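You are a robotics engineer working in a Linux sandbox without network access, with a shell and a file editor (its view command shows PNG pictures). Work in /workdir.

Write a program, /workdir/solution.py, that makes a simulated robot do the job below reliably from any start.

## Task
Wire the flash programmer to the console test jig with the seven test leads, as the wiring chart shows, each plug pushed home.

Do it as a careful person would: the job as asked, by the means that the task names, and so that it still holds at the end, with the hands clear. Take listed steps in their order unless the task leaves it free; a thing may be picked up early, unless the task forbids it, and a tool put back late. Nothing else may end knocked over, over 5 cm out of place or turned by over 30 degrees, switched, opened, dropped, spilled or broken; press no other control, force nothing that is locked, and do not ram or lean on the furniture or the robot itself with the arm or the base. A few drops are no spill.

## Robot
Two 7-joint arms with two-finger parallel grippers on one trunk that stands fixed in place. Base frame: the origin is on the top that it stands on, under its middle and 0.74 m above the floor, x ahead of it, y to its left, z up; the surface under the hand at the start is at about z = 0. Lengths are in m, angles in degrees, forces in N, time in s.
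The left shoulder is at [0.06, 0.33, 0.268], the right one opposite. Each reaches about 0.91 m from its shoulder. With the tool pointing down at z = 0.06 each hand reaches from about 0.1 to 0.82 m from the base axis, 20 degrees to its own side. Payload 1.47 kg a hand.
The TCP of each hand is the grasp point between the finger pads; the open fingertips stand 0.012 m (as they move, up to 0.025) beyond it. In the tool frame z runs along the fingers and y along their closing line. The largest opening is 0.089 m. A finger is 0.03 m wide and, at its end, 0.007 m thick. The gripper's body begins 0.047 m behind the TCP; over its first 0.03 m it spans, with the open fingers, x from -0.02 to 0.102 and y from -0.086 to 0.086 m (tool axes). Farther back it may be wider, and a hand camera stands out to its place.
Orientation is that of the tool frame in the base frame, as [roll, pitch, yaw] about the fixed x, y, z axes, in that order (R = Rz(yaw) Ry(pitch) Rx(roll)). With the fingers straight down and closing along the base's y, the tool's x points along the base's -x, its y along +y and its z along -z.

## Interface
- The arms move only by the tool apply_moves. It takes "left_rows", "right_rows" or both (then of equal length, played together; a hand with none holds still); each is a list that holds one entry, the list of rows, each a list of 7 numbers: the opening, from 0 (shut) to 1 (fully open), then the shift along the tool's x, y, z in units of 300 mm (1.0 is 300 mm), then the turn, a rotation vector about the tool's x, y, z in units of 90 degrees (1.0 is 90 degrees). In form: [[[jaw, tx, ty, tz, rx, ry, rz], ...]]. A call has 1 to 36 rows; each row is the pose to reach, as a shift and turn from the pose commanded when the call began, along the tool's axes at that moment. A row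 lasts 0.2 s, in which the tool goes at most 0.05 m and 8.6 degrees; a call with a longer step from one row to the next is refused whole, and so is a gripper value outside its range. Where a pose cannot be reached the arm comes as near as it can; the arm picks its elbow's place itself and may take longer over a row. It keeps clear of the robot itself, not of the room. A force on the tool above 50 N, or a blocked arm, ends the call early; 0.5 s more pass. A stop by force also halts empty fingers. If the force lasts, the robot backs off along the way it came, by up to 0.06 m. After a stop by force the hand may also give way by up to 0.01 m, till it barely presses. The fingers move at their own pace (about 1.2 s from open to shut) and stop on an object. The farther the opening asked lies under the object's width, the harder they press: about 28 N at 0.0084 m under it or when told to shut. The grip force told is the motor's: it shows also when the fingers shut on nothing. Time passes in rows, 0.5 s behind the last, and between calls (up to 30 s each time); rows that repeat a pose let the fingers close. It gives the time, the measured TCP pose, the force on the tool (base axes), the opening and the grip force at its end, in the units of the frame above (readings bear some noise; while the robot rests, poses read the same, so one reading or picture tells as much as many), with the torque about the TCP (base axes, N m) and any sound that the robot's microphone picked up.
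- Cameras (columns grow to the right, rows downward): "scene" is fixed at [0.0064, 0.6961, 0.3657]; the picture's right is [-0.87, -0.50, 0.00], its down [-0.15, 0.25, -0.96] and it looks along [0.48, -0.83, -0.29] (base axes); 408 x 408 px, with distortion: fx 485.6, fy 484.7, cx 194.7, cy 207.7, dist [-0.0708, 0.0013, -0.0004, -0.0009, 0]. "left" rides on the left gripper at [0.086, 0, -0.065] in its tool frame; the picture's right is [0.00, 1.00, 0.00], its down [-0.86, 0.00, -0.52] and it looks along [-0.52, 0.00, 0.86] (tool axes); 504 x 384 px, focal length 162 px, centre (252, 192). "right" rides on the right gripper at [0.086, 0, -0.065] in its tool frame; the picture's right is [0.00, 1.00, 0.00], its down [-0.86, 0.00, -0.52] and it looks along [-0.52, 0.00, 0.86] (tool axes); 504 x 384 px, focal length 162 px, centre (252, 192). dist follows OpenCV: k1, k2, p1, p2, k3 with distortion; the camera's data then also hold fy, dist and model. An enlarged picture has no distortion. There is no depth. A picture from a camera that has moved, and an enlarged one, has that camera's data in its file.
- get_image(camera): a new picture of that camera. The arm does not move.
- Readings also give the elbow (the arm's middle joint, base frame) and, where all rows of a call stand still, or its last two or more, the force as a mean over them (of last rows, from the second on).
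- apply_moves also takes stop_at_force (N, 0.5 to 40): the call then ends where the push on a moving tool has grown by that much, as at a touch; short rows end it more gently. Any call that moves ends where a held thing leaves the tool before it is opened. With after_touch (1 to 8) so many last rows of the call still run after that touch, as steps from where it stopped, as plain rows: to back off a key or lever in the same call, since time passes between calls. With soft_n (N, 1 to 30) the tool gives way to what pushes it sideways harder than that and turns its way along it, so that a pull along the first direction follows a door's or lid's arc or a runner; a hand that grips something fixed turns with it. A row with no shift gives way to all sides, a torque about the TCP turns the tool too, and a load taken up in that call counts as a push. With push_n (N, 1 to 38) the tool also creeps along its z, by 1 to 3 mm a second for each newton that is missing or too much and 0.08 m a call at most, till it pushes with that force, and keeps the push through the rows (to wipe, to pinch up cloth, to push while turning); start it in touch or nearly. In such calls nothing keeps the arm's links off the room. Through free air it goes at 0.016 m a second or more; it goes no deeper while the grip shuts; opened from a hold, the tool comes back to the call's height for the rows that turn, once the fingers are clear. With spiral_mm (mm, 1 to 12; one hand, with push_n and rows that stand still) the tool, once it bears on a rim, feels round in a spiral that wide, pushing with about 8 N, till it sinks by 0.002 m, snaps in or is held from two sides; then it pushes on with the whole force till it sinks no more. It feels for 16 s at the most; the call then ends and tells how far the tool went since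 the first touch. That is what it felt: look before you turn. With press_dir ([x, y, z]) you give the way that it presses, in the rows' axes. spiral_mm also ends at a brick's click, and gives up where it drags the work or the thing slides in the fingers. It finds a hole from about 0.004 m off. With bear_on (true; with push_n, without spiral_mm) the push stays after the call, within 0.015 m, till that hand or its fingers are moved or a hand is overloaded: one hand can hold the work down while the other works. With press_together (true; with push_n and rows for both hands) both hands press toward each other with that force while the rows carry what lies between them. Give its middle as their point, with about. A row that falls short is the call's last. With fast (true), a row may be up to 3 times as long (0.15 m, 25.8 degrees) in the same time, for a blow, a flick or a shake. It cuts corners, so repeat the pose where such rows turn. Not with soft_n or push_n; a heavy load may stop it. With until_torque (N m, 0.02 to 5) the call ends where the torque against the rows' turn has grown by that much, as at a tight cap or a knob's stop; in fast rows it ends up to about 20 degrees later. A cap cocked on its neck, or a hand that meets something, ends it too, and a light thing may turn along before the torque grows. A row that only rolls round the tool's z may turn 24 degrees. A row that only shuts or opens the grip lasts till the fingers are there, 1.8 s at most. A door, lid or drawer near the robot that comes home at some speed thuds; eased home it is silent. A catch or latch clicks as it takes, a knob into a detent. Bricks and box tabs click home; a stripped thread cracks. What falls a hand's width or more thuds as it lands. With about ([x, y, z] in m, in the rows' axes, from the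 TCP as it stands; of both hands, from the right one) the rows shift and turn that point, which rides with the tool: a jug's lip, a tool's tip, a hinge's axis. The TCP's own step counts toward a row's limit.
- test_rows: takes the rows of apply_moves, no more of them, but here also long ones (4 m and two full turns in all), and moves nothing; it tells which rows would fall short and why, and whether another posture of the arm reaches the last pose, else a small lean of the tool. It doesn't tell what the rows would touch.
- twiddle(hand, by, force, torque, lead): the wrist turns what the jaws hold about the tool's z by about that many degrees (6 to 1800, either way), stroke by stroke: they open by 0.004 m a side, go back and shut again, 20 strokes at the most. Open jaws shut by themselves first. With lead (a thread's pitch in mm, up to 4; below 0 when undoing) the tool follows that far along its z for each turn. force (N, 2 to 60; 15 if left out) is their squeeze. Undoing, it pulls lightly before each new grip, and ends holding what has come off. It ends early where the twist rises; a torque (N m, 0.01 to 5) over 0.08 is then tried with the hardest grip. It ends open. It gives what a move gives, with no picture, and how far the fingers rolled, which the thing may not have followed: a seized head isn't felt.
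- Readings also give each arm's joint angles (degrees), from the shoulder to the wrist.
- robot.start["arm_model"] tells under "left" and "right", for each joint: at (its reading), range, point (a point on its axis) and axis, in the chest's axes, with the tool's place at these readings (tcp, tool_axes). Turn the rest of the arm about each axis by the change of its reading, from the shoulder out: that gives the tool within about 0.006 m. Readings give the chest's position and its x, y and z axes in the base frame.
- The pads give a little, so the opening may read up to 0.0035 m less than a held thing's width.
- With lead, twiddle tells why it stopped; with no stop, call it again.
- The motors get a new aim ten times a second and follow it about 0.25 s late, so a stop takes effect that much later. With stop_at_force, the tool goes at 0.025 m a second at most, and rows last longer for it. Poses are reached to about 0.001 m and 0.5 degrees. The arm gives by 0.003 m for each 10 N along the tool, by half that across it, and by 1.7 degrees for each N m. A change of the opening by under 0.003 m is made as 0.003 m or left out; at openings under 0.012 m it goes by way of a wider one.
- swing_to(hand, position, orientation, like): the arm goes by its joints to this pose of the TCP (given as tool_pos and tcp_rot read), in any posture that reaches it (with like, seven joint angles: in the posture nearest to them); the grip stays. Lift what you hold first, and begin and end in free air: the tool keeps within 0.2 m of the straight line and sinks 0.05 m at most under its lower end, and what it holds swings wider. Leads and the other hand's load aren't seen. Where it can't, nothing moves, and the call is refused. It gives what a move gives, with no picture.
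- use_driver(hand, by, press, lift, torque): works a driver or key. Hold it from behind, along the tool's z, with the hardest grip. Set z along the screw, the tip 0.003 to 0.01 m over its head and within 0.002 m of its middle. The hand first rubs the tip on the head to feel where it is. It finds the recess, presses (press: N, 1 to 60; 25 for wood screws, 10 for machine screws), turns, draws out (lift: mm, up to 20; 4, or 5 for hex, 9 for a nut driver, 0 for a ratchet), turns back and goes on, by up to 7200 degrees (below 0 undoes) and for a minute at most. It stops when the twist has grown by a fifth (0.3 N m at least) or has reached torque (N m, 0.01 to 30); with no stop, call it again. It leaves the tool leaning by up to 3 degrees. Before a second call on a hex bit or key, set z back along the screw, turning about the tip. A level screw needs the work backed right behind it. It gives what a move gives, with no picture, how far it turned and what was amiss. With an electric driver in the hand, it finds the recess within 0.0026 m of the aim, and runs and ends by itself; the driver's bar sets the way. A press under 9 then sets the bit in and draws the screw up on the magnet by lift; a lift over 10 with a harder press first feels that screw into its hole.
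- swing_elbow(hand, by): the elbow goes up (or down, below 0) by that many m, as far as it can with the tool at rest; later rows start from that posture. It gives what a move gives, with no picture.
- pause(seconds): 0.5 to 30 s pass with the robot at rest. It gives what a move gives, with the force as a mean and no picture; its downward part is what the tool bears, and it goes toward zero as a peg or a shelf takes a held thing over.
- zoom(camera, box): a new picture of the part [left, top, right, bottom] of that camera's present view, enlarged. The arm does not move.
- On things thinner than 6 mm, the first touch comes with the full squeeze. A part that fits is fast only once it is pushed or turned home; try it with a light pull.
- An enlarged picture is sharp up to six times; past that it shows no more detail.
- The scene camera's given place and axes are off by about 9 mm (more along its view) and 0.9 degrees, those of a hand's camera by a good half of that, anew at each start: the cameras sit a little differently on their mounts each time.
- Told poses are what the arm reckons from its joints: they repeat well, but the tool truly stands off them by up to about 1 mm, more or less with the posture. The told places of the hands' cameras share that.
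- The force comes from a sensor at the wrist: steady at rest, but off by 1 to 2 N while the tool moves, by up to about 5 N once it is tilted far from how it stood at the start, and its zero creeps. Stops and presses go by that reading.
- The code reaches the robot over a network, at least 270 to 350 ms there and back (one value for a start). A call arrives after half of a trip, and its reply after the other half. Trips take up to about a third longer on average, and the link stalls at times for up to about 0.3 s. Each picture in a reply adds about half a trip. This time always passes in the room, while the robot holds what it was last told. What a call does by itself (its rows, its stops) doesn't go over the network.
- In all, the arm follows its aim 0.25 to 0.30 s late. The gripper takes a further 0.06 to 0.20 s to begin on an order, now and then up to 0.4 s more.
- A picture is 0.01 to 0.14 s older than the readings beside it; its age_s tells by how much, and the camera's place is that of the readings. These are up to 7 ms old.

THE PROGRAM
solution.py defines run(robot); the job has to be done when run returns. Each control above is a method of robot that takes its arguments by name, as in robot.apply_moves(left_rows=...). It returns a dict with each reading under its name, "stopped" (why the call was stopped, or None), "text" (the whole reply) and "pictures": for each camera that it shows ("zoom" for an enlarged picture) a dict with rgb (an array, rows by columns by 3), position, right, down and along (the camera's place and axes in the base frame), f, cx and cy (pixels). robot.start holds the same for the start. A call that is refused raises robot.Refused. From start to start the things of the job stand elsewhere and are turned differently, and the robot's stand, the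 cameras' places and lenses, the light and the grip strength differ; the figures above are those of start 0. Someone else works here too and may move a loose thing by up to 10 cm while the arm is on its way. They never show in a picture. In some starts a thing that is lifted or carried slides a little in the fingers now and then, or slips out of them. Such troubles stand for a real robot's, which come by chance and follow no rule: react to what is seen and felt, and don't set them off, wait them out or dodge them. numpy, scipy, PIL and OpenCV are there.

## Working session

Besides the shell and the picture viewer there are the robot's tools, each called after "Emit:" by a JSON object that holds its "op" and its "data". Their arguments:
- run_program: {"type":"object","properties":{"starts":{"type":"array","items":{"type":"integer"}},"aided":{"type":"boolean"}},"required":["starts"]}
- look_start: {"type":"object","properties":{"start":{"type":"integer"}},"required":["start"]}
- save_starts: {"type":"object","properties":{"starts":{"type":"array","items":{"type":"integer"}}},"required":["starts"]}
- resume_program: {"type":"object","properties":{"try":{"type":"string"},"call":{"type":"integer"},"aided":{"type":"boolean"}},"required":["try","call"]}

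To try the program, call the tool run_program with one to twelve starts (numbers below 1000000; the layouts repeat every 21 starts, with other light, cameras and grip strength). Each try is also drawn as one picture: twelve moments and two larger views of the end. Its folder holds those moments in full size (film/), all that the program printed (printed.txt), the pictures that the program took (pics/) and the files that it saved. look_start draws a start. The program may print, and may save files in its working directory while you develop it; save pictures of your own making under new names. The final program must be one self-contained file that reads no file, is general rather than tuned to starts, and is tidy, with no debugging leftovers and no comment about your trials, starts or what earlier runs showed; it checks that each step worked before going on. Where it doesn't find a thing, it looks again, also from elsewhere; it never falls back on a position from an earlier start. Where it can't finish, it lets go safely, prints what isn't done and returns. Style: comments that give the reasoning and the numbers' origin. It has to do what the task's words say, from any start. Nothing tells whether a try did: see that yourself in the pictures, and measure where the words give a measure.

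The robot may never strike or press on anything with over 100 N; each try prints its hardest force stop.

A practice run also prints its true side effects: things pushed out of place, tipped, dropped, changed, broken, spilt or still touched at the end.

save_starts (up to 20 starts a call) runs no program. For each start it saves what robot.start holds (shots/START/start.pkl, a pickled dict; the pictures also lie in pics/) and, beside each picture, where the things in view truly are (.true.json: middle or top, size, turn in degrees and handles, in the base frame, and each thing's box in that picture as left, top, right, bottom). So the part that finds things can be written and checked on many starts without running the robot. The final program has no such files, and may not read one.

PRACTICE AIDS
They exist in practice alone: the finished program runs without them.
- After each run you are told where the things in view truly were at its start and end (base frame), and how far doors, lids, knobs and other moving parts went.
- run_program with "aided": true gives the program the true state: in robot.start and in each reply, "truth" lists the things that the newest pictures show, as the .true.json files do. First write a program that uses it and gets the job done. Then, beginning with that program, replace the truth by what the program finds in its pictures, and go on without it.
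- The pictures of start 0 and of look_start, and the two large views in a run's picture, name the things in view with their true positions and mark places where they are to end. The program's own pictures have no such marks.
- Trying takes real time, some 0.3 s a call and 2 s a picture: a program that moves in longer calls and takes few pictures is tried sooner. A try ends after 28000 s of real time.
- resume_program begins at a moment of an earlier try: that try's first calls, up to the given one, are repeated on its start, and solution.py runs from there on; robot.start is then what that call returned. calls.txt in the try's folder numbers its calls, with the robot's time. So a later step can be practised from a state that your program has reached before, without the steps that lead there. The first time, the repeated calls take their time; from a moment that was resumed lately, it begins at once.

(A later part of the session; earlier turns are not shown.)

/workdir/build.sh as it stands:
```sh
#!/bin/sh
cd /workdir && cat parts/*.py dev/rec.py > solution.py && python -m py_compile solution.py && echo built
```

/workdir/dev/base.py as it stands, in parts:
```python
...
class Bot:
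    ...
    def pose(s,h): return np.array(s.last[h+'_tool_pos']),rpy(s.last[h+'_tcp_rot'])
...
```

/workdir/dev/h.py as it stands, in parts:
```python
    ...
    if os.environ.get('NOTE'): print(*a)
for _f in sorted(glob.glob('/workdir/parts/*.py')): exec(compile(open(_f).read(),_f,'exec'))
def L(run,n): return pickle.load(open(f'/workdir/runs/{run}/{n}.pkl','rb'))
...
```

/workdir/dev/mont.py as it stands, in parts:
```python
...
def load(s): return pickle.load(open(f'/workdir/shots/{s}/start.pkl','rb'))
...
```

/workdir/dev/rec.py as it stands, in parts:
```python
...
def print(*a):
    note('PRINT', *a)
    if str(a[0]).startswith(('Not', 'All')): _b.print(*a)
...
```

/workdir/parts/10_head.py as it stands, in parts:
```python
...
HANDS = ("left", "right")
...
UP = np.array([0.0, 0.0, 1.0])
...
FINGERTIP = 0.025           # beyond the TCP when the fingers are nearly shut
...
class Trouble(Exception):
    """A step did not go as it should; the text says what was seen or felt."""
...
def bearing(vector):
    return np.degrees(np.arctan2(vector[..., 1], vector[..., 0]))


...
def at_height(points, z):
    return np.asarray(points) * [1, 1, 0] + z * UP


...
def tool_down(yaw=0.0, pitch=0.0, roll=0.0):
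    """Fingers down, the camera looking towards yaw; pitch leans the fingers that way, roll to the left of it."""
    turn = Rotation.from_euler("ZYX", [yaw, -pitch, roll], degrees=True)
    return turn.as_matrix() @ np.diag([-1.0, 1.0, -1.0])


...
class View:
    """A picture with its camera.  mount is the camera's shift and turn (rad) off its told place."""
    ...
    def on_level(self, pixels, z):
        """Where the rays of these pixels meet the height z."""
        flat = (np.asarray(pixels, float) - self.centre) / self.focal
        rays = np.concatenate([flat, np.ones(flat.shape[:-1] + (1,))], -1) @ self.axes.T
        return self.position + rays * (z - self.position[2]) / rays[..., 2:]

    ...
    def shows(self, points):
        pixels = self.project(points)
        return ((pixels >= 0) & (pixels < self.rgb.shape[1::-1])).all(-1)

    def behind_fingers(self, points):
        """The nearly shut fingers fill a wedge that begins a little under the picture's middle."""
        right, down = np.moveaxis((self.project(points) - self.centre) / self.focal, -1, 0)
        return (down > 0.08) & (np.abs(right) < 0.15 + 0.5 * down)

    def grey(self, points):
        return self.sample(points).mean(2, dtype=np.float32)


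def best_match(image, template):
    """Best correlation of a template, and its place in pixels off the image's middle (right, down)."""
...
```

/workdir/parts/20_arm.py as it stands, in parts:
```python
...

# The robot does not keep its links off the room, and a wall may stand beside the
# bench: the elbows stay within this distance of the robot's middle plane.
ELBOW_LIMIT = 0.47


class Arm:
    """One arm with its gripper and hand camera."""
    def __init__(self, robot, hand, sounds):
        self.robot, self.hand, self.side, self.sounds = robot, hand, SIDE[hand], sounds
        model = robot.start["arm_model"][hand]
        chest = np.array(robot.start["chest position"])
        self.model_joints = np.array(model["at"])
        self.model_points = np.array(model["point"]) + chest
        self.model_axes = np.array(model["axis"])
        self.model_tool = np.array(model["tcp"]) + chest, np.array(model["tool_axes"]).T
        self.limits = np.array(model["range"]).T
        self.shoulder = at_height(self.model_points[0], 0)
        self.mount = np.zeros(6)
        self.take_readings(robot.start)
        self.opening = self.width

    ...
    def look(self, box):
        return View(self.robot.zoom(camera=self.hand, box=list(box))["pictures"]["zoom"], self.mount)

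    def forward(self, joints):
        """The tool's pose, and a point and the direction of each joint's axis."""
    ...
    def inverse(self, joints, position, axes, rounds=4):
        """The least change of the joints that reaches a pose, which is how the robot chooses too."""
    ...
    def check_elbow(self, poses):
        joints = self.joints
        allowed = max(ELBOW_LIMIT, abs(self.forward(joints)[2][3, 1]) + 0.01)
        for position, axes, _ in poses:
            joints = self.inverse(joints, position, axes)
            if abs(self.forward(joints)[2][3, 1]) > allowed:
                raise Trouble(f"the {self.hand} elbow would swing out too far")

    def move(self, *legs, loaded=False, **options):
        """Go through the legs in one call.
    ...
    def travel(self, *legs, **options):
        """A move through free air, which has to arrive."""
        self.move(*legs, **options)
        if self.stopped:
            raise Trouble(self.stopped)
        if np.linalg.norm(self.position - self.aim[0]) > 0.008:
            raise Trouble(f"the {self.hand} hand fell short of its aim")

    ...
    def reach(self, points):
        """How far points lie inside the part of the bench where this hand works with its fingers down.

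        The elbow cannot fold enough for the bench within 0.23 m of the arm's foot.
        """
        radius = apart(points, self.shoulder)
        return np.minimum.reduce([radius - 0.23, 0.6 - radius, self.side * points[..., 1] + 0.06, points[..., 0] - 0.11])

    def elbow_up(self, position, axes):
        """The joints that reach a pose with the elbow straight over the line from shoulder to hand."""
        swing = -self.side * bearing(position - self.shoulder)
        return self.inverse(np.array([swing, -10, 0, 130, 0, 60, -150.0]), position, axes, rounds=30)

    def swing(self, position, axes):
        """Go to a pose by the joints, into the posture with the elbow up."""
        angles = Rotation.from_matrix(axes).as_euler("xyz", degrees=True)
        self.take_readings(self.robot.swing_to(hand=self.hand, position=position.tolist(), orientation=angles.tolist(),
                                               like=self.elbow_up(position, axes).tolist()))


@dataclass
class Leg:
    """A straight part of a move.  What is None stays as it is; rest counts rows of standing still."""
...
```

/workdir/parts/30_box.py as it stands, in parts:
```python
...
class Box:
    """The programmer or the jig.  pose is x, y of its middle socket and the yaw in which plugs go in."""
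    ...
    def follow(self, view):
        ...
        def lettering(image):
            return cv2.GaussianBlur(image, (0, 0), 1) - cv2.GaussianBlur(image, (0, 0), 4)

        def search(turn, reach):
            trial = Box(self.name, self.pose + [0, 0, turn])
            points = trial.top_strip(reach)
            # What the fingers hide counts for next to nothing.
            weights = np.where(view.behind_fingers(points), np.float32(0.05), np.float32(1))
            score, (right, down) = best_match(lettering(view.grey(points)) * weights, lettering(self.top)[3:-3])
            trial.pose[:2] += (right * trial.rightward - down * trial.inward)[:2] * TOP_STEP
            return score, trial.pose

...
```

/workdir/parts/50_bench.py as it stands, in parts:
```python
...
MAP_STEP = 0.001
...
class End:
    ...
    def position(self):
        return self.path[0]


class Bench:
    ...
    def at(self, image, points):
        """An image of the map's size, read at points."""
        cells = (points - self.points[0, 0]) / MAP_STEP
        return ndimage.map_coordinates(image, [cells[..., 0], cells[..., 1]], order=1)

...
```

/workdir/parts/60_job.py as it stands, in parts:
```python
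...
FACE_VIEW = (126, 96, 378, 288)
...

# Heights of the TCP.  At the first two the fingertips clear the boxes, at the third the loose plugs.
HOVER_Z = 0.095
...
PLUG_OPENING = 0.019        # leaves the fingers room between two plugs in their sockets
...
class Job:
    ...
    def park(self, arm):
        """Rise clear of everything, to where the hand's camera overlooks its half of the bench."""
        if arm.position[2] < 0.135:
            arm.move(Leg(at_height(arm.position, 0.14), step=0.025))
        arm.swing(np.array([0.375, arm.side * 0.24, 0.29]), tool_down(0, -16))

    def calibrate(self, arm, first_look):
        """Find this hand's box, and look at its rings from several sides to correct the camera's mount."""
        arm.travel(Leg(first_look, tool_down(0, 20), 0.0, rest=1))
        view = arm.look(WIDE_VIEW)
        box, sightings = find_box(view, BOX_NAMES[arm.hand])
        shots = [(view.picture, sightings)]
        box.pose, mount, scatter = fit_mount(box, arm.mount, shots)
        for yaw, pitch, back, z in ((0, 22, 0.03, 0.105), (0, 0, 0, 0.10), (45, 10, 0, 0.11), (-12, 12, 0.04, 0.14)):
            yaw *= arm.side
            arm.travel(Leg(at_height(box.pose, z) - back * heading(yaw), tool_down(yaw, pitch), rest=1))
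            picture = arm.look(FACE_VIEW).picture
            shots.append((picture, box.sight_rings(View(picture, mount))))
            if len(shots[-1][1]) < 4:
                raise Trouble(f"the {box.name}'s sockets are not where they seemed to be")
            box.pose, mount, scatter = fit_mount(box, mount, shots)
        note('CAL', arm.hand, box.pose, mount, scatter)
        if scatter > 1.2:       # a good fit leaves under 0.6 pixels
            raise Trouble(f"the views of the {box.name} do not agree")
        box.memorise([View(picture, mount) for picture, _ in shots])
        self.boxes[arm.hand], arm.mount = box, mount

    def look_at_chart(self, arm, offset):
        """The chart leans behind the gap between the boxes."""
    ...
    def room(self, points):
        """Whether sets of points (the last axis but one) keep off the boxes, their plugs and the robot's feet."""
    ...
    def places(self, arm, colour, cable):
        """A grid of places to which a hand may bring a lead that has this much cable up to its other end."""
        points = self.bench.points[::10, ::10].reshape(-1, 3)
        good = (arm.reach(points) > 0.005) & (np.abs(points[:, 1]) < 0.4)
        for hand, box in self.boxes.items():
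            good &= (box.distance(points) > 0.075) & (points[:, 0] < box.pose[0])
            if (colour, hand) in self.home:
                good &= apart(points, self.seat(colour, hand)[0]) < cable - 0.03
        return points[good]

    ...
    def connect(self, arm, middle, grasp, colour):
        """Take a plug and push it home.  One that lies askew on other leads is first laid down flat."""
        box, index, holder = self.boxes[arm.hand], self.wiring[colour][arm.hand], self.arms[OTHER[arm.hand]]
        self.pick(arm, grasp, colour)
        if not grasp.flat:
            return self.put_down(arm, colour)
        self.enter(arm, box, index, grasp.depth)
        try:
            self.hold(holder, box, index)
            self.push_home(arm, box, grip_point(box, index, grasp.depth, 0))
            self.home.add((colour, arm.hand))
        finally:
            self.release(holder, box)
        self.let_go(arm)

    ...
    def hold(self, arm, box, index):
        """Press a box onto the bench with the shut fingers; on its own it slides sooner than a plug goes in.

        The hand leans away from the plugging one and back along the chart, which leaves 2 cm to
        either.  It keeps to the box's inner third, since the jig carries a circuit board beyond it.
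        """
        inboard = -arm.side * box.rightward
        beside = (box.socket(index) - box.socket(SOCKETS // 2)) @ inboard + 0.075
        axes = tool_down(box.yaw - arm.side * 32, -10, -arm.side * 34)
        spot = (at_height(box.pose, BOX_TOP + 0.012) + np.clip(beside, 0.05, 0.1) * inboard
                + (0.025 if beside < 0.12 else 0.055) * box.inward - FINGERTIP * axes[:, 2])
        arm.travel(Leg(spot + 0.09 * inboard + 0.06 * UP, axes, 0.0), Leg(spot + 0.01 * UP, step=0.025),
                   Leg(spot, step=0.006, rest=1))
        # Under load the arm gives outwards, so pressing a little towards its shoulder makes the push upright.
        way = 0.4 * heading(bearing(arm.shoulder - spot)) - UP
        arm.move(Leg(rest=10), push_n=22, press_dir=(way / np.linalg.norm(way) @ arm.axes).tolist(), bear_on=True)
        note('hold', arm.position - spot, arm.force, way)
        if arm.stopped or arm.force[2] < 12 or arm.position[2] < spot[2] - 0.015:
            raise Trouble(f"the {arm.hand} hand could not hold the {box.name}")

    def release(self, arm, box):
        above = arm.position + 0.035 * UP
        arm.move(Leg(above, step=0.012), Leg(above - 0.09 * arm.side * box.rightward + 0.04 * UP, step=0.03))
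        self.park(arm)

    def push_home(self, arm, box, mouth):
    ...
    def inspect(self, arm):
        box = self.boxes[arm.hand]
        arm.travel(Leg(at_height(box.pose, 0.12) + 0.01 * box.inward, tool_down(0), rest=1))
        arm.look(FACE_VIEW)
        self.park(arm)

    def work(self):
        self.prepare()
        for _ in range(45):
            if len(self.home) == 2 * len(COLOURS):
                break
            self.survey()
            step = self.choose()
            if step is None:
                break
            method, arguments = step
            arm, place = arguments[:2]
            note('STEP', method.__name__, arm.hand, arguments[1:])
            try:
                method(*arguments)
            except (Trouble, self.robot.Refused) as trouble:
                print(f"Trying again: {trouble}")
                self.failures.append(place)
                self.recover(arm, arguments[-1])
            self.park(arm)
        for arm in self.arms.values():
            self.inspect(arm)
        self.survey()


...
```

```bash
cd /workdir && grep -n "" runs/014_start1/log.txt | grep -v "cand\|plan\|:chart\|:follow" | sed -n '/entry 5/,$p' | grep " r t=\|PRINT\|MOVED\|REFUSED\|swing\|STEP" | sed 's/real=[0-9]* cpu [0-9.]*//' | cut -c1-210 | head -30; echo;  grep -v "cand\|plan\|^chart\|^follow" runs/014_start12/log.txt | sed -n '/entry 0/,/STEP draw/p' | grep "#\|PRINT\|REFUSED" | sed 's/real=[0-9]* cpu [0-9.]*//' | cut -c1-170 | grep -v pic
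```

```text
66:  #37 apply r t=71.6  [0.52, 0.0463, 0.0867] [146.2, -10.2, -147.5] F [1.2, -0.6, -0.4] w 0.0000 el -0.3679 j7 -159.0000 
67:  #38 apply r t=74.8  [0.5177, 0.0439, 0.079] [145.1, -8.5, -147.7] F [1.69, 0.48, 16.32] w 0.0000 el -0.3810 j7 -159.5000 
73:  #41 apply r t=82.8  [0.5149, -0.0467, 0.1391] [146.0, -10.1, -147.6] F [1.2, -0.9, -0.6] w 0.0000 el -0.4420 j7 -161.5000 
74:  #42 swing r t=85.1  [0.5341, -0.0905, 0.2282] [145.4, -3.0, -152.1] F [0.7, -1.3, -0.1] w 0.0000 el -0.4776 j7 -162.4000 ['the right forearm leant on something, up to 85 N', 'hardest press of base, trunk o
76:  #44 swing l t=90.3  [0.3746, 0.2397, 0.29] [180.0, -15.9, -179.7] F [0.1, -0.3, -0.7] w 0.0192 el 0.3421 j7 -166.1000 ['the right forearm leant on something, up to 22 N', 'hardest press of base, trunk or a
96:STEP draw left (array([0.357 , 0.0689, 0.0055]), np.float64(43.49690797847471), array([ 0.34  , -0.05  ,  0.0055]), 'blue')
103:PRINT Trying again: the left hand fell short of its aim
105:  #53 swing l t=115.1  [0.3751, 0.2405, 0.2901] [179.9, -16.0, 179.9] F [0.6, -0.4, -0.1] w 0.0188 el 0.3422 j7 -166.5000 ['the right forearm leant on something, up to 16 N', 'hardest press of base, trunk o
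109:MOVED? programmer 0.9425 [-0.0519 -0.048  12.    ]
122:STEP draw right (array([ 0.4213, -0.1316,  0.0055]), np.float64(-19.710237794494816), array([ 0.38  , -0.16  ,  0.0055]), 'blue')
123:  #56 apply r t=121.0  [0.5328, -0.0878, 0.2284] [145.3, -3.2, -152.7] F [1.0, -0.5, -0.6] w 0.0140 el -0.4749 j7 -162.7000 ['the right forearm leant on something, up to 39 N', 'hardest press of base, trunk
124:PRINT Trying again: stopped in row 2 (right hand): the arm was blocked (forearm on something outside); the commanded pose is now the measured one
125:  #57 apply r t=123.8  [0.5334, -0.0881, 0.2287] [145.2, -3.3, -152.7] F [0.8, -0.4, -0.3] w 0.0188 el -0.4749 j7 -162.6000 ['the right forearm leant on something, up to 7 N', 'hardest press of base, trunk 
126:  #58 swing r t=125.2  [0.5326, -0.0872, 0.2361] [144.9, -2.9, -152.4] F [0.8, -0.1, -0.3] w 0.0188 el -0.4752 j7 -162.7000 ['the right forearm leant on something, up to 65 N', 'hardest press of base, trunk
142:STEP connect left (array([0.389 , 0.299 , 0.0055]), Grasp(middle=array([0.389 , 0.299 , 0.0055]), yaw=np.float64(78.0), roll=0, depth=0.0211, flat=np.True_), 'orange')
155:  #69 apply r t=153.2  [0.4517, 0.0562, 0.0871] [146.1, -9.8, -135.6] F [1.0, -0.4, -0.7] w 0.0000 el -0.3740 j7 -161.4000 ['hardest press of base, trunk or arm so far: 58 N']
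156:  #70 apply r t=156.4  [0.4492, 0.0535, 0.0789] [145.4, -8.2, -135.7] F [3.24, 1.16, 16.1] w 0.0000 el -0.3848 j7 -161.9000 ['hardest press of base, trunk or arm so far: 58 N']
162:  #73 apply r t=163.7  [0.4659, -0.036, 0.1414] [146.1, -9.7, -135.4] F [1.0, -0.7, -0.8] w 0.0000 el -0.4401 j7 -165.1000 ['hardest press of base, trunk or arm so far: 58 N']
163:  #74 swing r t=165.5  [0.4937, -0.087, 0.2299] [146.5, -2.6, -142.2] F [1.0, -0.2, -0.6] w 0.0000 el -0.4840 j7 -165.7000 ['the right forearm leant on something, up to 81 N', 'hardest press of base, trunk 
165:  #76 swing l t=170.5  [0.3754, 0.2403, 0.2902] [-179.8, -15.7, 180.0] F [0.1, -0.3, -0.7] w 0.0188 el 0.3408 j7 -166.8000 ['the right forearm leant on something, up to 16 N', 'hardest press of base, trunk 
186:STEP connect right (array([ 0.3854, -0.154 ,  0.0055]), Grasp(middle=array([ 0.3854, -0.154 ,  0.0055]), yaw=np.float64(264.0), roll=0, depth=0.0211, flat=np.True_), 'orange')
187:PRINT Trying again: the right elbow would swing out too far
188:  #79 apply r t=177.5  [0.4927, -0.0866, 0.2295] [146.7, -2.4, -141.9] F [1.3, -0.3, -0.3] w 0.0188 el -0.4840 j7 -165.8000 ['the right forearm leant on something, up to 28 N', 'hardest press of base, trunk
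189:  #80 swing r t=178.8  [0.4918, -0.0859, 0.2339] [146.5, -2.1, -141.8] F [1.1, -0.3, -0.4] w 0.0188 el -0.4840 j7 -165.8000 ['the right forearm leant on something, up to 49 N', 'hardest press of base, trunk
193:  #84 swing l t=184.7  [0.3749, 0.2406, 0.2901] [-179.8, -15.9, 180.0] F [-0.1, -0.4, -0.3] w 0.0188 el 0.3410 j7 -166.9000 ['the right forearm leant on something, up to 9 N', 'hardest press of base, trunk 
194:  #85 apply r t=185.9  [0.4921, -0.0848, 0.2328] [146.8, -2.2, -142.3] F [1.0, -0.1, -0.4] w 0.0188 el -0.4839 j7 -165.2000 ['the right forearm leant on something, up to 41 N', 'hardest press of base, trunk
195:PRINT Stopped: stopped in row 2 (right hand): the arm was blocked; the commanded pose is now the measured one
196:PRINT Not done: red in the programmer, red in the jig, orange in the jig, yellow in the programmer, yellow in the jig, green in the programmer, green in the jig, blue in the jig, black in the programmer, bl

  #37 apply l t=70.1  [0.5039, -0.0926, 0.0858] [-146.1, -10.4, 142.0] F [-0.2, 0.3, 0.0] w 0.0000 el 0.3302 j7 -152.4000 
  #38 apply l t=73.2  [0.5019, -0.0899, 0.0784] [-145.0, -8.5, 142.2] F [3.6, -3.86, 14.99] w 0.0000 el 0.3449 j7 -152.6000 
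  #39 apply r t=75.8  [0.4149, -0.1029, 0.0522] [-179.5, -1.4, 174.6] F [-14.37, 2.51, -0.17] w 0.0107 el -0.2860 j7 -139.6000 
  #40 apply r t=77.5  [0.4187, -0.1034, 0.052] [-179.5, -1.3, 174.5] F [-12.4, 3.02, -3.15] w 0.0107 el -0.2862 j7 -139.8000 ['heard: snap']
  #41 apply r t=79.4  [0.4185, -0.1032, 0.0518] [180.0, -0.1, 174.1] F [1.21, 1.61, -1.97] w 0.0107 el -0.2861 j7 -138.7000 
  #42 apply l t=81.8  [0.5076, 0.001, 0.1395] [-146.1, -10.3, 142.1] F [0.0, 0.5, -0.2] w 0.0000 el 0.4079 j7 -152.7000 
  #43 swing l t=85.5  [0.3751, 0.2405, 0.2896] [-179.8, -16.2, -179.9] F [-0.2, -0.2, -0.4] w 0.0000 el 0.3430 j7 -166.4000 
  #44 apply r t=88.4  [0.418, -0.1037, 0.1392] [-179.9, -0.1, 174.1] F [0.1, 0.1, -0.7] w 0.0192 el -0.3050 j7 -142.2000 
  #45 swing r t=90.3  [0.3751, -0.2401, 0.2897] [179.7, -15.7, 179.9] F [-0.1, 0.1, 0.0] w 0.0192 el -0.3411 j7 -166.7000 
  #48 apply l t=97.3  [0.4356, 0.0421, 0.0948] [179.7, 0.1, -138.2] F [0.1, -0.2, 0.2] w 0.0189 el 0.2731 j7 -97.6000 
  #50 apply l t=102.2  [0.4228, 0.0364, 0.0284] [-169.6, 0.0, -137.5] F [0.2, 0.3, 0.3] w 0.0189 el 0.2630 j7 -95.2000 
  #51 apply l t=104.1  [0.4228, 0.0365, 0.0287] [-169.6, 0.0, -137.5] F [0.06, 0.31, 0.55] w 0.0115 el 0.2630 j7 -95.1000 
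  #52 apply l t=106.9  [0.4091, 0.1147, 0.0869] [179.8, 0.0, -179.7] F [0.0, -0.3, -0.1] w 0.0115 el 0.2989 j7 -146.9000 
  #54 apply l t=110.0  [0.4147, 0.1146, 0.055] [179.8, 0.1, 179.8] F [0.0, 0.0, 0.0] w 0.0115 el 0.2921 j7 -145.6000 
  #55 apply l t=112.9  [0.4287, 0.1149, 0.0538] [179.8, -0.2, 179.8] F [-3.13, -0.08, -1.18] w 0.0115 el 0.2900 j7 -146.3000 
  #56 apply r t=117.2  [0.4889, -0.0057, 0.0862] [146.2, -10.5, -147.9] F [-0.2, 0.1, 0.0] w 0.0000 el -0.4240 j7 -159.4000 
  #57 apply r t=120.3  [0.4855, -0.0076, 0.0781] [145.5, -9.1, -147.9] F [-0.43, -0.91, 18.26] w 0.0000 el -0.4320 j7 -159.9000 
  #58 apply l t=122.9  [0.4363, 0.115, 0.0543] [179.6, -0.8, 179.7] F [-10.2, -0.2, -2.09] w 0.0111 el 0.2888 j7 -147.0000 ['heard: snap']
  #59 apply l t=124.6  [0.4359, 0.115, 0.0539] [179.8, 0.0, 179.8] F [-1.31, -0.18, -1.4] w 0.0111 el 0.2901 j7 -146.4000 
PRINT Trying again: the right elbow would swing out too far
  #60 apply l t=126.7  [0.414, 0.1149, 0.0537] [179.8, 0.1, 179.8] F [0.1, 0.0, 0.0] w 0.0111 el 0.2920 j7 -145.6000 ['heard: pop']
  #61 apply l t=129.8  [0.3532, 0.206, 0.049] [-179.8, -0.2, -150.0] F [0.0, 0.0, -0.1] w 0.0111 el 0.3160 j7 -130.1000 
  #62 apply l t=131.6  [0.3534, 0.2063, 0.0297] [-179.8, -0.2, -150.0] F [-1.2, 0.2, 3.2] w 0.0111 el 0.3120 j7 -128.9000 
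  #63 apply l t=134.7  [0.3534, 0.2059, 0.1406] [-179.7, -0.1, -150.0] F [0.0, -0.1, 0.1] w 0.0192 el 0.3348 j7 -131.9000 
  #64 swing l t=136.6  [0.3748, 0.2398, 0.2898] [-179.8, -16.0, 179.9] F [-0.2, -0.3, -0.3] w 0.0192 el 0.3380 j7 -167.2000 
```

View /workdir/runs/014_start1/film.png

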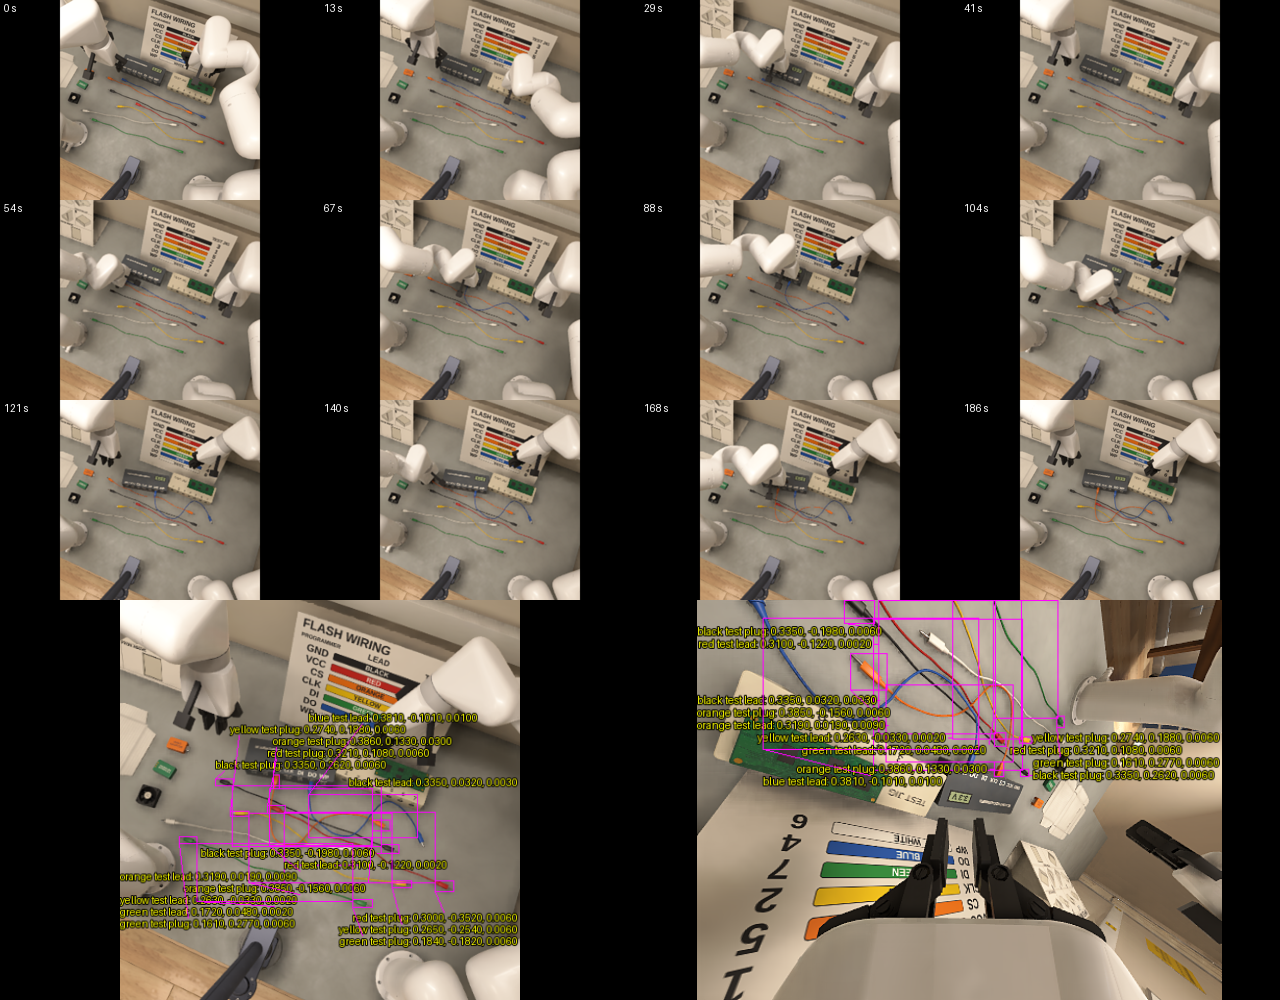

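```bash
cd /workdir && ls shots | tr '\n' ' '; python - <<'EOF'
import cv2,numpy as np,glob,json
ims=[]
for s in range(21):
    f=glob.glob(f'shots/{s}/pics/*scene.png')
    if f:
        d=json.load(open(f[0][:-4]+'.json')); 
        if d['along'][2]>-0.62: print(s,np.round(d['position'],2),np.round(d['along'],2)); ims.append(cv2.imread(f[0]))
ims=ims[:6]
cv2.imwrite('view/room.png',np.vstack([np.hstack(ims[:3]),np.hstack(ims[3:6])]))
EOF
```

```text
0 1 10 11 12 13 14 15 16 17 18 19 2 20 21 22 23 3 4 42 43 5 6 63 7 8 9 0 [0.01 0.7  0.37] [ 0.48 -0.83 -0.29]
11 [-0.05  0.76  0.42] [ 0.52 -0.76 -0.4 ]
12 [0.05 0.62 0.6 ] [ 0.36 -0.74 -0.57]
17 [-0.05  0.78  0.35] [ 0.5  -0.82 -0.29]
18 [-0.04  1.11  0.5 ] [ 0.21 -0.93 -0.3 ]
19 [0.02 0.78 0.52] [ 0.41 -0.75 -0.52]
20 [0.08 0.78 0.4 ] [ 0.29 -0.87 -0.39]
```

View /workdir/view/room.png

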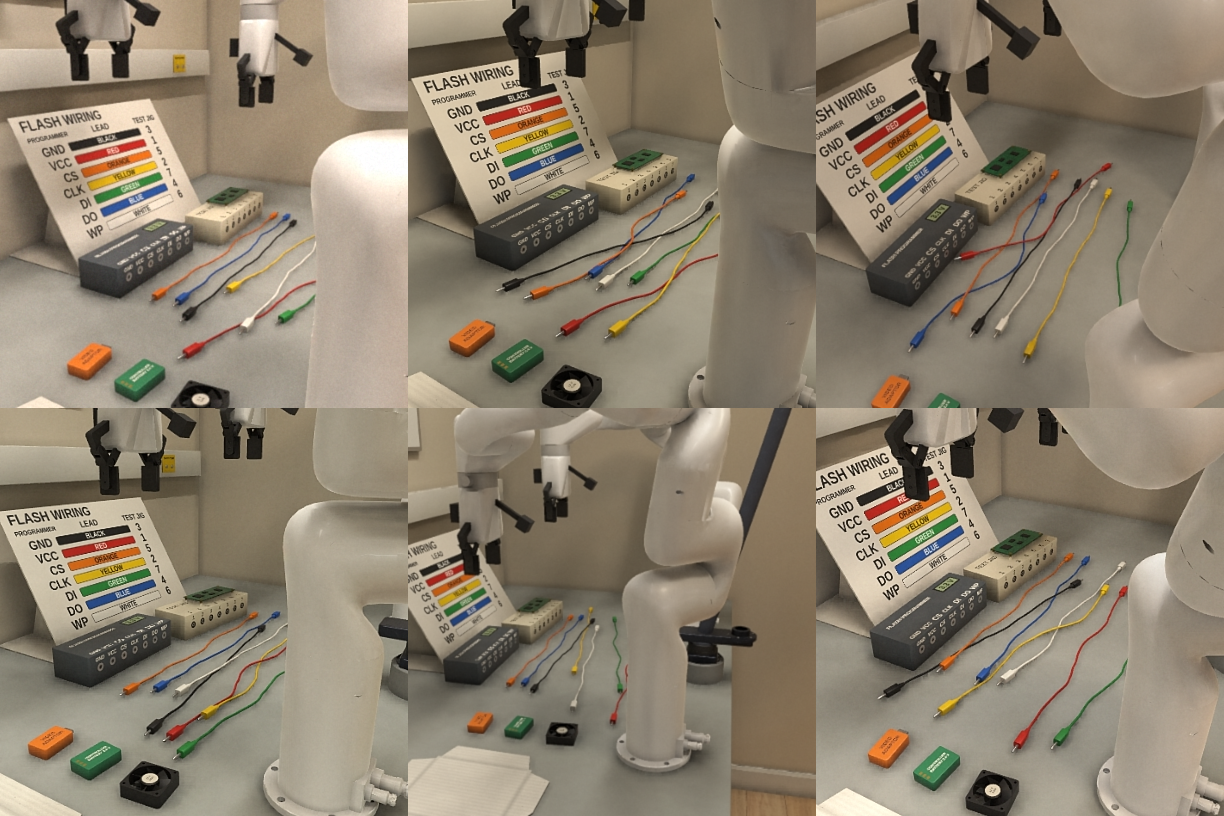

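```bash
cd /workdir && grep -l "leant" runs/*/log.txt; cat > dev/e10.py <<'EOF'
from dev.h import *
for s,px in ((0,(207,178)),(11,(224,130)),(17,(203,165)),(19,(208,110)),(12,(148,100))):
    d=json.load(open(glob.glob(f'shots/{s}/pics/*scene.json')[0])); d['rgb']=None
    v=View(d,np.zeros(6)); c=v.on_level(px,0); print(s,'corner',c)
    if s==0:
        for p in ((208,75),(208,51),(20,88)):
            r=v.on_level(p,0)-v.position; print('  trunk',v.position+r*(c[1]-v.position[1])/r[1], v.position+r*(c[0]-0.04-v.position[0])/r[0])
print([ (s,pickle.load(open(f'shots/{s}/start.pkl','rb'))['right_elbow'][1]) for s in range(21)])
j=Job(Fake)
for hand in HANDS:
  arm=j.arms[hand]; print(arm.limits)
  pp,pa=np.array([0.375, arm.side * 0.24, 0.29]), tool_down(0, -16)
  for b in (0,-20,-40,20,40,60):
    q0=arm.inverse(np.array([-arm.side*bearing(pp-arm.shoulder)-b,-10,-arm.side*0+b,130,0,60,-150.]),pp,pa,30)
    out=[]
    for px,py in ((0.455,0.055),(0.405,0.055),(0.455,0.155),(0.405,0.205)):
        box=Box('x',[px,py,0] if hand=='right' else [px-0.02,py-0.26,0]); inb=-arm.side*box.rightward
        axes = tool_down(box.yaw - arm.side * 32, -10, -arm.side * 34)
        spot=at_height(box.pose,0.067)+0.1*inb+0.025*box.inward-FINGERTIP*axes[:,2]
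        q=q0; e=[]; ab=spot+0.06*inb+0.05*UP; turn=Rotation.from_matrix(axes@pa.T).as_rotvec()
        for t in np.linspace(0,1,8): q=arm.inverse(q,pp+t*(ab-pp),Rotation.from_rotvec(t*turn).as_matrix()@pa); e.append(arm.forward(q)[2][3,1])
        for t in np.linspace(0,1,4): q=arm.inverse(q,ab+t*(spot-ab),axes); e.append(arm.forward(q)[2][3,1])
        out+=[np.abs(e).max(),abs(e[-1])]
    print(hand,b,np.round(q0),arm.forward(q0)[2][3],np.round(out,3))
EOF
python -m dev.e10
```

```text
runs/014_start1/log.txt
0 corner [ 0.724  -0.6337  0.    ]
  trunk [ 0.7234 -0.6337  0.3177] [ 0.684  -0.5607  0.3203]
  trunk [ 0.7241 -0.6337  0.3863] [ 0.684  -0.5596  0.3851]
  trunk [ 1.5438 -0.6337  0.2564] [0.684  0.11   0.3175]
11 corner [ 0.762  -0.5959  0.    ]
17 corner [ 0.8    -0.6583  0.    ]
19 corner [ 0.6323 -0.443   0.    ]
12 corner [ 0.7939 -0.5908  0.    ]
[(0, -0.485), (1, -0.305), (2, -0.443), (3, -0.4141), (4, -0.4831), (5, -0.4642), (6, -0.3471), (7, -0.4021), (8, -0.291), (9, -0.3611), (10, -0.439), (11, -0.298), (12, -0.511), (13, -0.505), (14, -0.236), (15, -0.4229), (16, -0.3227), (17, -0.3598), (18, -0.48), (19, -0.369), (20, -0.3999)]
[[-175. -116. -175.   -3. -175.  -95. -175.]
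 [ 175.  118.  175.  181.  175.  178.  175.]]
left 0 [  17.  -16.   -3.  121.    3.   90. -167.] [0.0313 0.3414 0.5641] [0.383 0.319 0.371 0.322 0.43  0.396 0.48  0.447]
left -20 [  37.  -17.  -21.  122.   -1.   90. -162.] [0.0388 0.3688 0.5624] [0.385 0.32  0.375 0.325 0.43  0.396 0.479 0.447]
left -40 [  57.  -21.  -37.  121.   -6.   90. -156.] [0.0505 0.4017 0.5567] [0.402 0.317 0.402 0.323 0.43  0.395 0.479 0.447]
left 20 [  16.  -16.   -3.  121.    3.   90. -167.] [0.0308 0.3412 0.564 ] [0.383 0.319 0.371 0.322 0.43  0.396 0.479 0.447]
left 40 [  16.  -16.   -2.  121.    3.   90. -167.] [0.0309 0.3404 0.5641] [0.382 0.319 0.371 0.322 0.43  0.396 0.481 0.448]
left 60 [  15.  -16.   -2.  122.    3.   90. -167.] [0.0306 0.3395 0.5641] [0.381 0.318 0.371 0.323 0.43  0.395 0.48  0.447]
[[-175. -116. -175.   -3. -175.  -95. -175.]
 [ 175.  118.  175.  181.  175.  178.  175.]]
right 0 [  17.  -16.   -3.  121.    3.   90. -166.] [ 0.0313 -0.3415  0.5641] [0.464 0.433 0.476 0.444 0.395 0.348 0.376 0.323]
right -20 [  37.  -17.  -21.  121.   -1.   90. -162.] [ 0.0389 -0.3689  0.5624] [0.463 0.432 0.477 0.445 0.39  0.347 0.376 0.323]
right -40 [  57.  -21.  -37.  121.   -6.   90. -156.] [ 0.0505 -0.4018  0.5567] [0.465 0.434 0.475 0.444 0.402 0.347 0.402 0.322]
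right 20 [  16.  -16.   -3.  121.    3.   90. -166.] [ 0.0309 -0.3413  0.564 ] [0.463 0.432 0.476 0.444 0.395 0.348 0.376 0.323]
right 40 [  16.  -16.   -2.  121.    3.   90. -167.] [ 0.0309 -0.3406  0.5641] [0.463 0.432 0.476 0.444 0.395 0.348 0.376 0.323]
right 60 [  15.  -16.   -2.  122.    3.   90. -167.] [ 0.0307 -0.3397  0.5641] [0.464 0.433 0.477 0.445 0.395 0.348 0.375 0.322]
```

```bash
cd /workdir && python - <<'EOF'
def sub(f,a,b,n=1):
    s=open(f).read(); assert s.count(a)>=1,(f,a); open(f,'w').write(s.replace(a,b) if n==0 else s.replace(a,b,n))
A,B,J='parts/20_arm.py','parts/30_box.py','parts/60_job.py'
sub(A,'''# The robot does not keep its links off the room, and a wall may stand beside the
# bench: the elbows stay within this distance of the robot's middle plane.
ELBOW_LIMIT = 0.47


''','')
sub(A,'''        self.mount = np.zeros(6)
''','''        # The robot does not keep its links off the room, and a wall may stand beside the bench.
        # So the elbow stays near the shoulder, unless things on the bench show that there is more room.
        self.elbow_limit = abs(self.shoulder[1]) + 0.085
        self.mount = np.zeros(6)
''')
sub(A,'max(ELBOW_LIMIT, abs(self.forward(joints)[2][3, 1]) + 0.01)','max(self.elbow_limit, abs(self.forward(joints)[2][3, 1]) + 0.03)')
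sub(A,'''like=self.elbow_up(position, axes).tolist()))
''','''like=self.elbow_up(position, axes).tolist()))
        if self.stopped:
            raise Trouble(self.stopped)
''')
sub(B,'''            # What the fingers hide counts for next to nothing.
            weights = np.where(view.behind_fingers(points), np.float32(0.05), np.float32(1))
            score, (right, down) = best_match(lettering(view.grey(points)) * weights, lettering(self.top)[3:-3])
''','''            # What is hidden is replaced by a faint chequer, which matches nothing.
            chequer = np.indices(points.shape[:2], np.float32).sum(0) % 2
            image = np.where(view.shows(points) & ~view.behind_fingers(points), lettering(view.grey(points)), chequer)
            score, (right, down) = best_match(image, lettering(self.top)[3:-3])
''')
sub(J,'''        arm.swing(np.array([0.375, arm.side * 0.24, 0.29]), tool_down(0, -16))''','''        arm.swing(PARK * [1, arm.side, 1], PARK_AXES)''')
sub(J,'''# Heights of the TCP.''','''# Where the left hand waits, with its camera over the leads; the right one is its mirror image.
PARK = np.array([0.375, 0.24, 0.29])
PARK_AXES = tool_down(0, -16)

# Heights of the TCP.''')
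sub(J,'''        self.boxes[arm.hand], arm.mount = box, mount
''','''        self.boxes[arm.hand], arm.mount = box, mount
        arm.elbow_limit = max(arm.elbow_limit, arm.side * box.pose[1] + 0.33)
''')
sub(J,'''            self.home.add((colour, arm.hand))
        finally:''','''            self.home.add((colour, arm.hand))
            arm.move(Leg(opening=PLUG_OPENING), loaded=True)
        finally:''')
sub(J,'Leg(spot + 0.09 * inboard + 0.06 * UP, axes, 0.0)','Leg(spot + 0.06 * inboard + 0.04 * UP, axes, 0.0)')
sub(J,'push_n=22','push_n=27')
sub(J,'''        above = arm.position + 0.035 * UP
        arm.move(Leg(above, step=0.012), Leg(above - 0.09 * arm.side * box.rightward + 0.04 * UP, step=0.03))
        self.park(arm)
''','''        """Take the holding hand back by the way it came."""
        above = arm.position + 0.03 * UP
        arm.move(Leg(above, step=0.012), Leg(above - 0.05 * arm.side * box.rightward + 0.02 * UP, step=0.03, rest=1))
        arm.move(Leg(PARK * [1, arm.side, 1], PARK_AXES, rest=1))
''')
sub(J,'''        good = (arm.reach(points) > 0.005) & (np.abs(points[:, 1]) < 0.4)
''','''        good = (arm.reach(points) > 0.005) & (np.abs(points[:, 1]) < 0.4)
        good &= self.bench.at(ndimage.distance_transform_edt(~self.bench.bulky), points) * MAP_STEP > 0.05
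''')
sub(J,'''        arm.travel(Leg(at_height(box.pose, 0.12) + 0.01 * box.inward, tool_down(0), rest=1))
        arm.look(FACE_VIEW)
''','''        arm.travel(Leg(at_height(box.pose, 0.12) + 0.03 * box.inward, tool_down(0), rest=1))
        arm.look(FACE_VIEW)
        arm.travel(Leg(at_height(box.pose, 0.13) + 0.055 * box.inward, tool_down(0), rest=1))
        arm.look((126, 40, 378, 232))
''')
sub(J,'range(45)','range(32)')
EOF
cat > dev/sub.py <<'EOF'
def sub(f,a,b):
    s=open(f).read(); assert s.count(a)==1,(f,s.count(a),a); open(f,'w').write(s.replace(a,b))
def cut(f,a,b,new):
    s=open(f).read(); i=s.index(a); k=s.index(b,i) if b else len(s); open(f,'w').write(s[:i]+new+s[k:])
H,A,B,C,N,J=['/workdir/parts/'+n+'.py' for n in ('10_head','20_arm','30_box','40_chart','50_bench','60_job')]
EOF
./build.sh; grep -h "#41\|#40" runs/014_start1/log.txt | cut -c1-150
```

```text
built
  #40 apply l t=79.6 real=204 cpu 0.0 [0.4356, 0.0954, 0.0546] [-179.8, 0.0, -179.9] F [0.38, -1.18, -3.44] w 0.0112 el 0.2859 j7 -143.8000 
  #41 apply r t=82.8 real=212 cpu 0.0 [0.5149, -0.0467, 0.1391] [146.0, -10.1, -147.6] F [1.2, -0.9, -0.6] w 0.0000 el -0.4420 j7 -161.5000 
```

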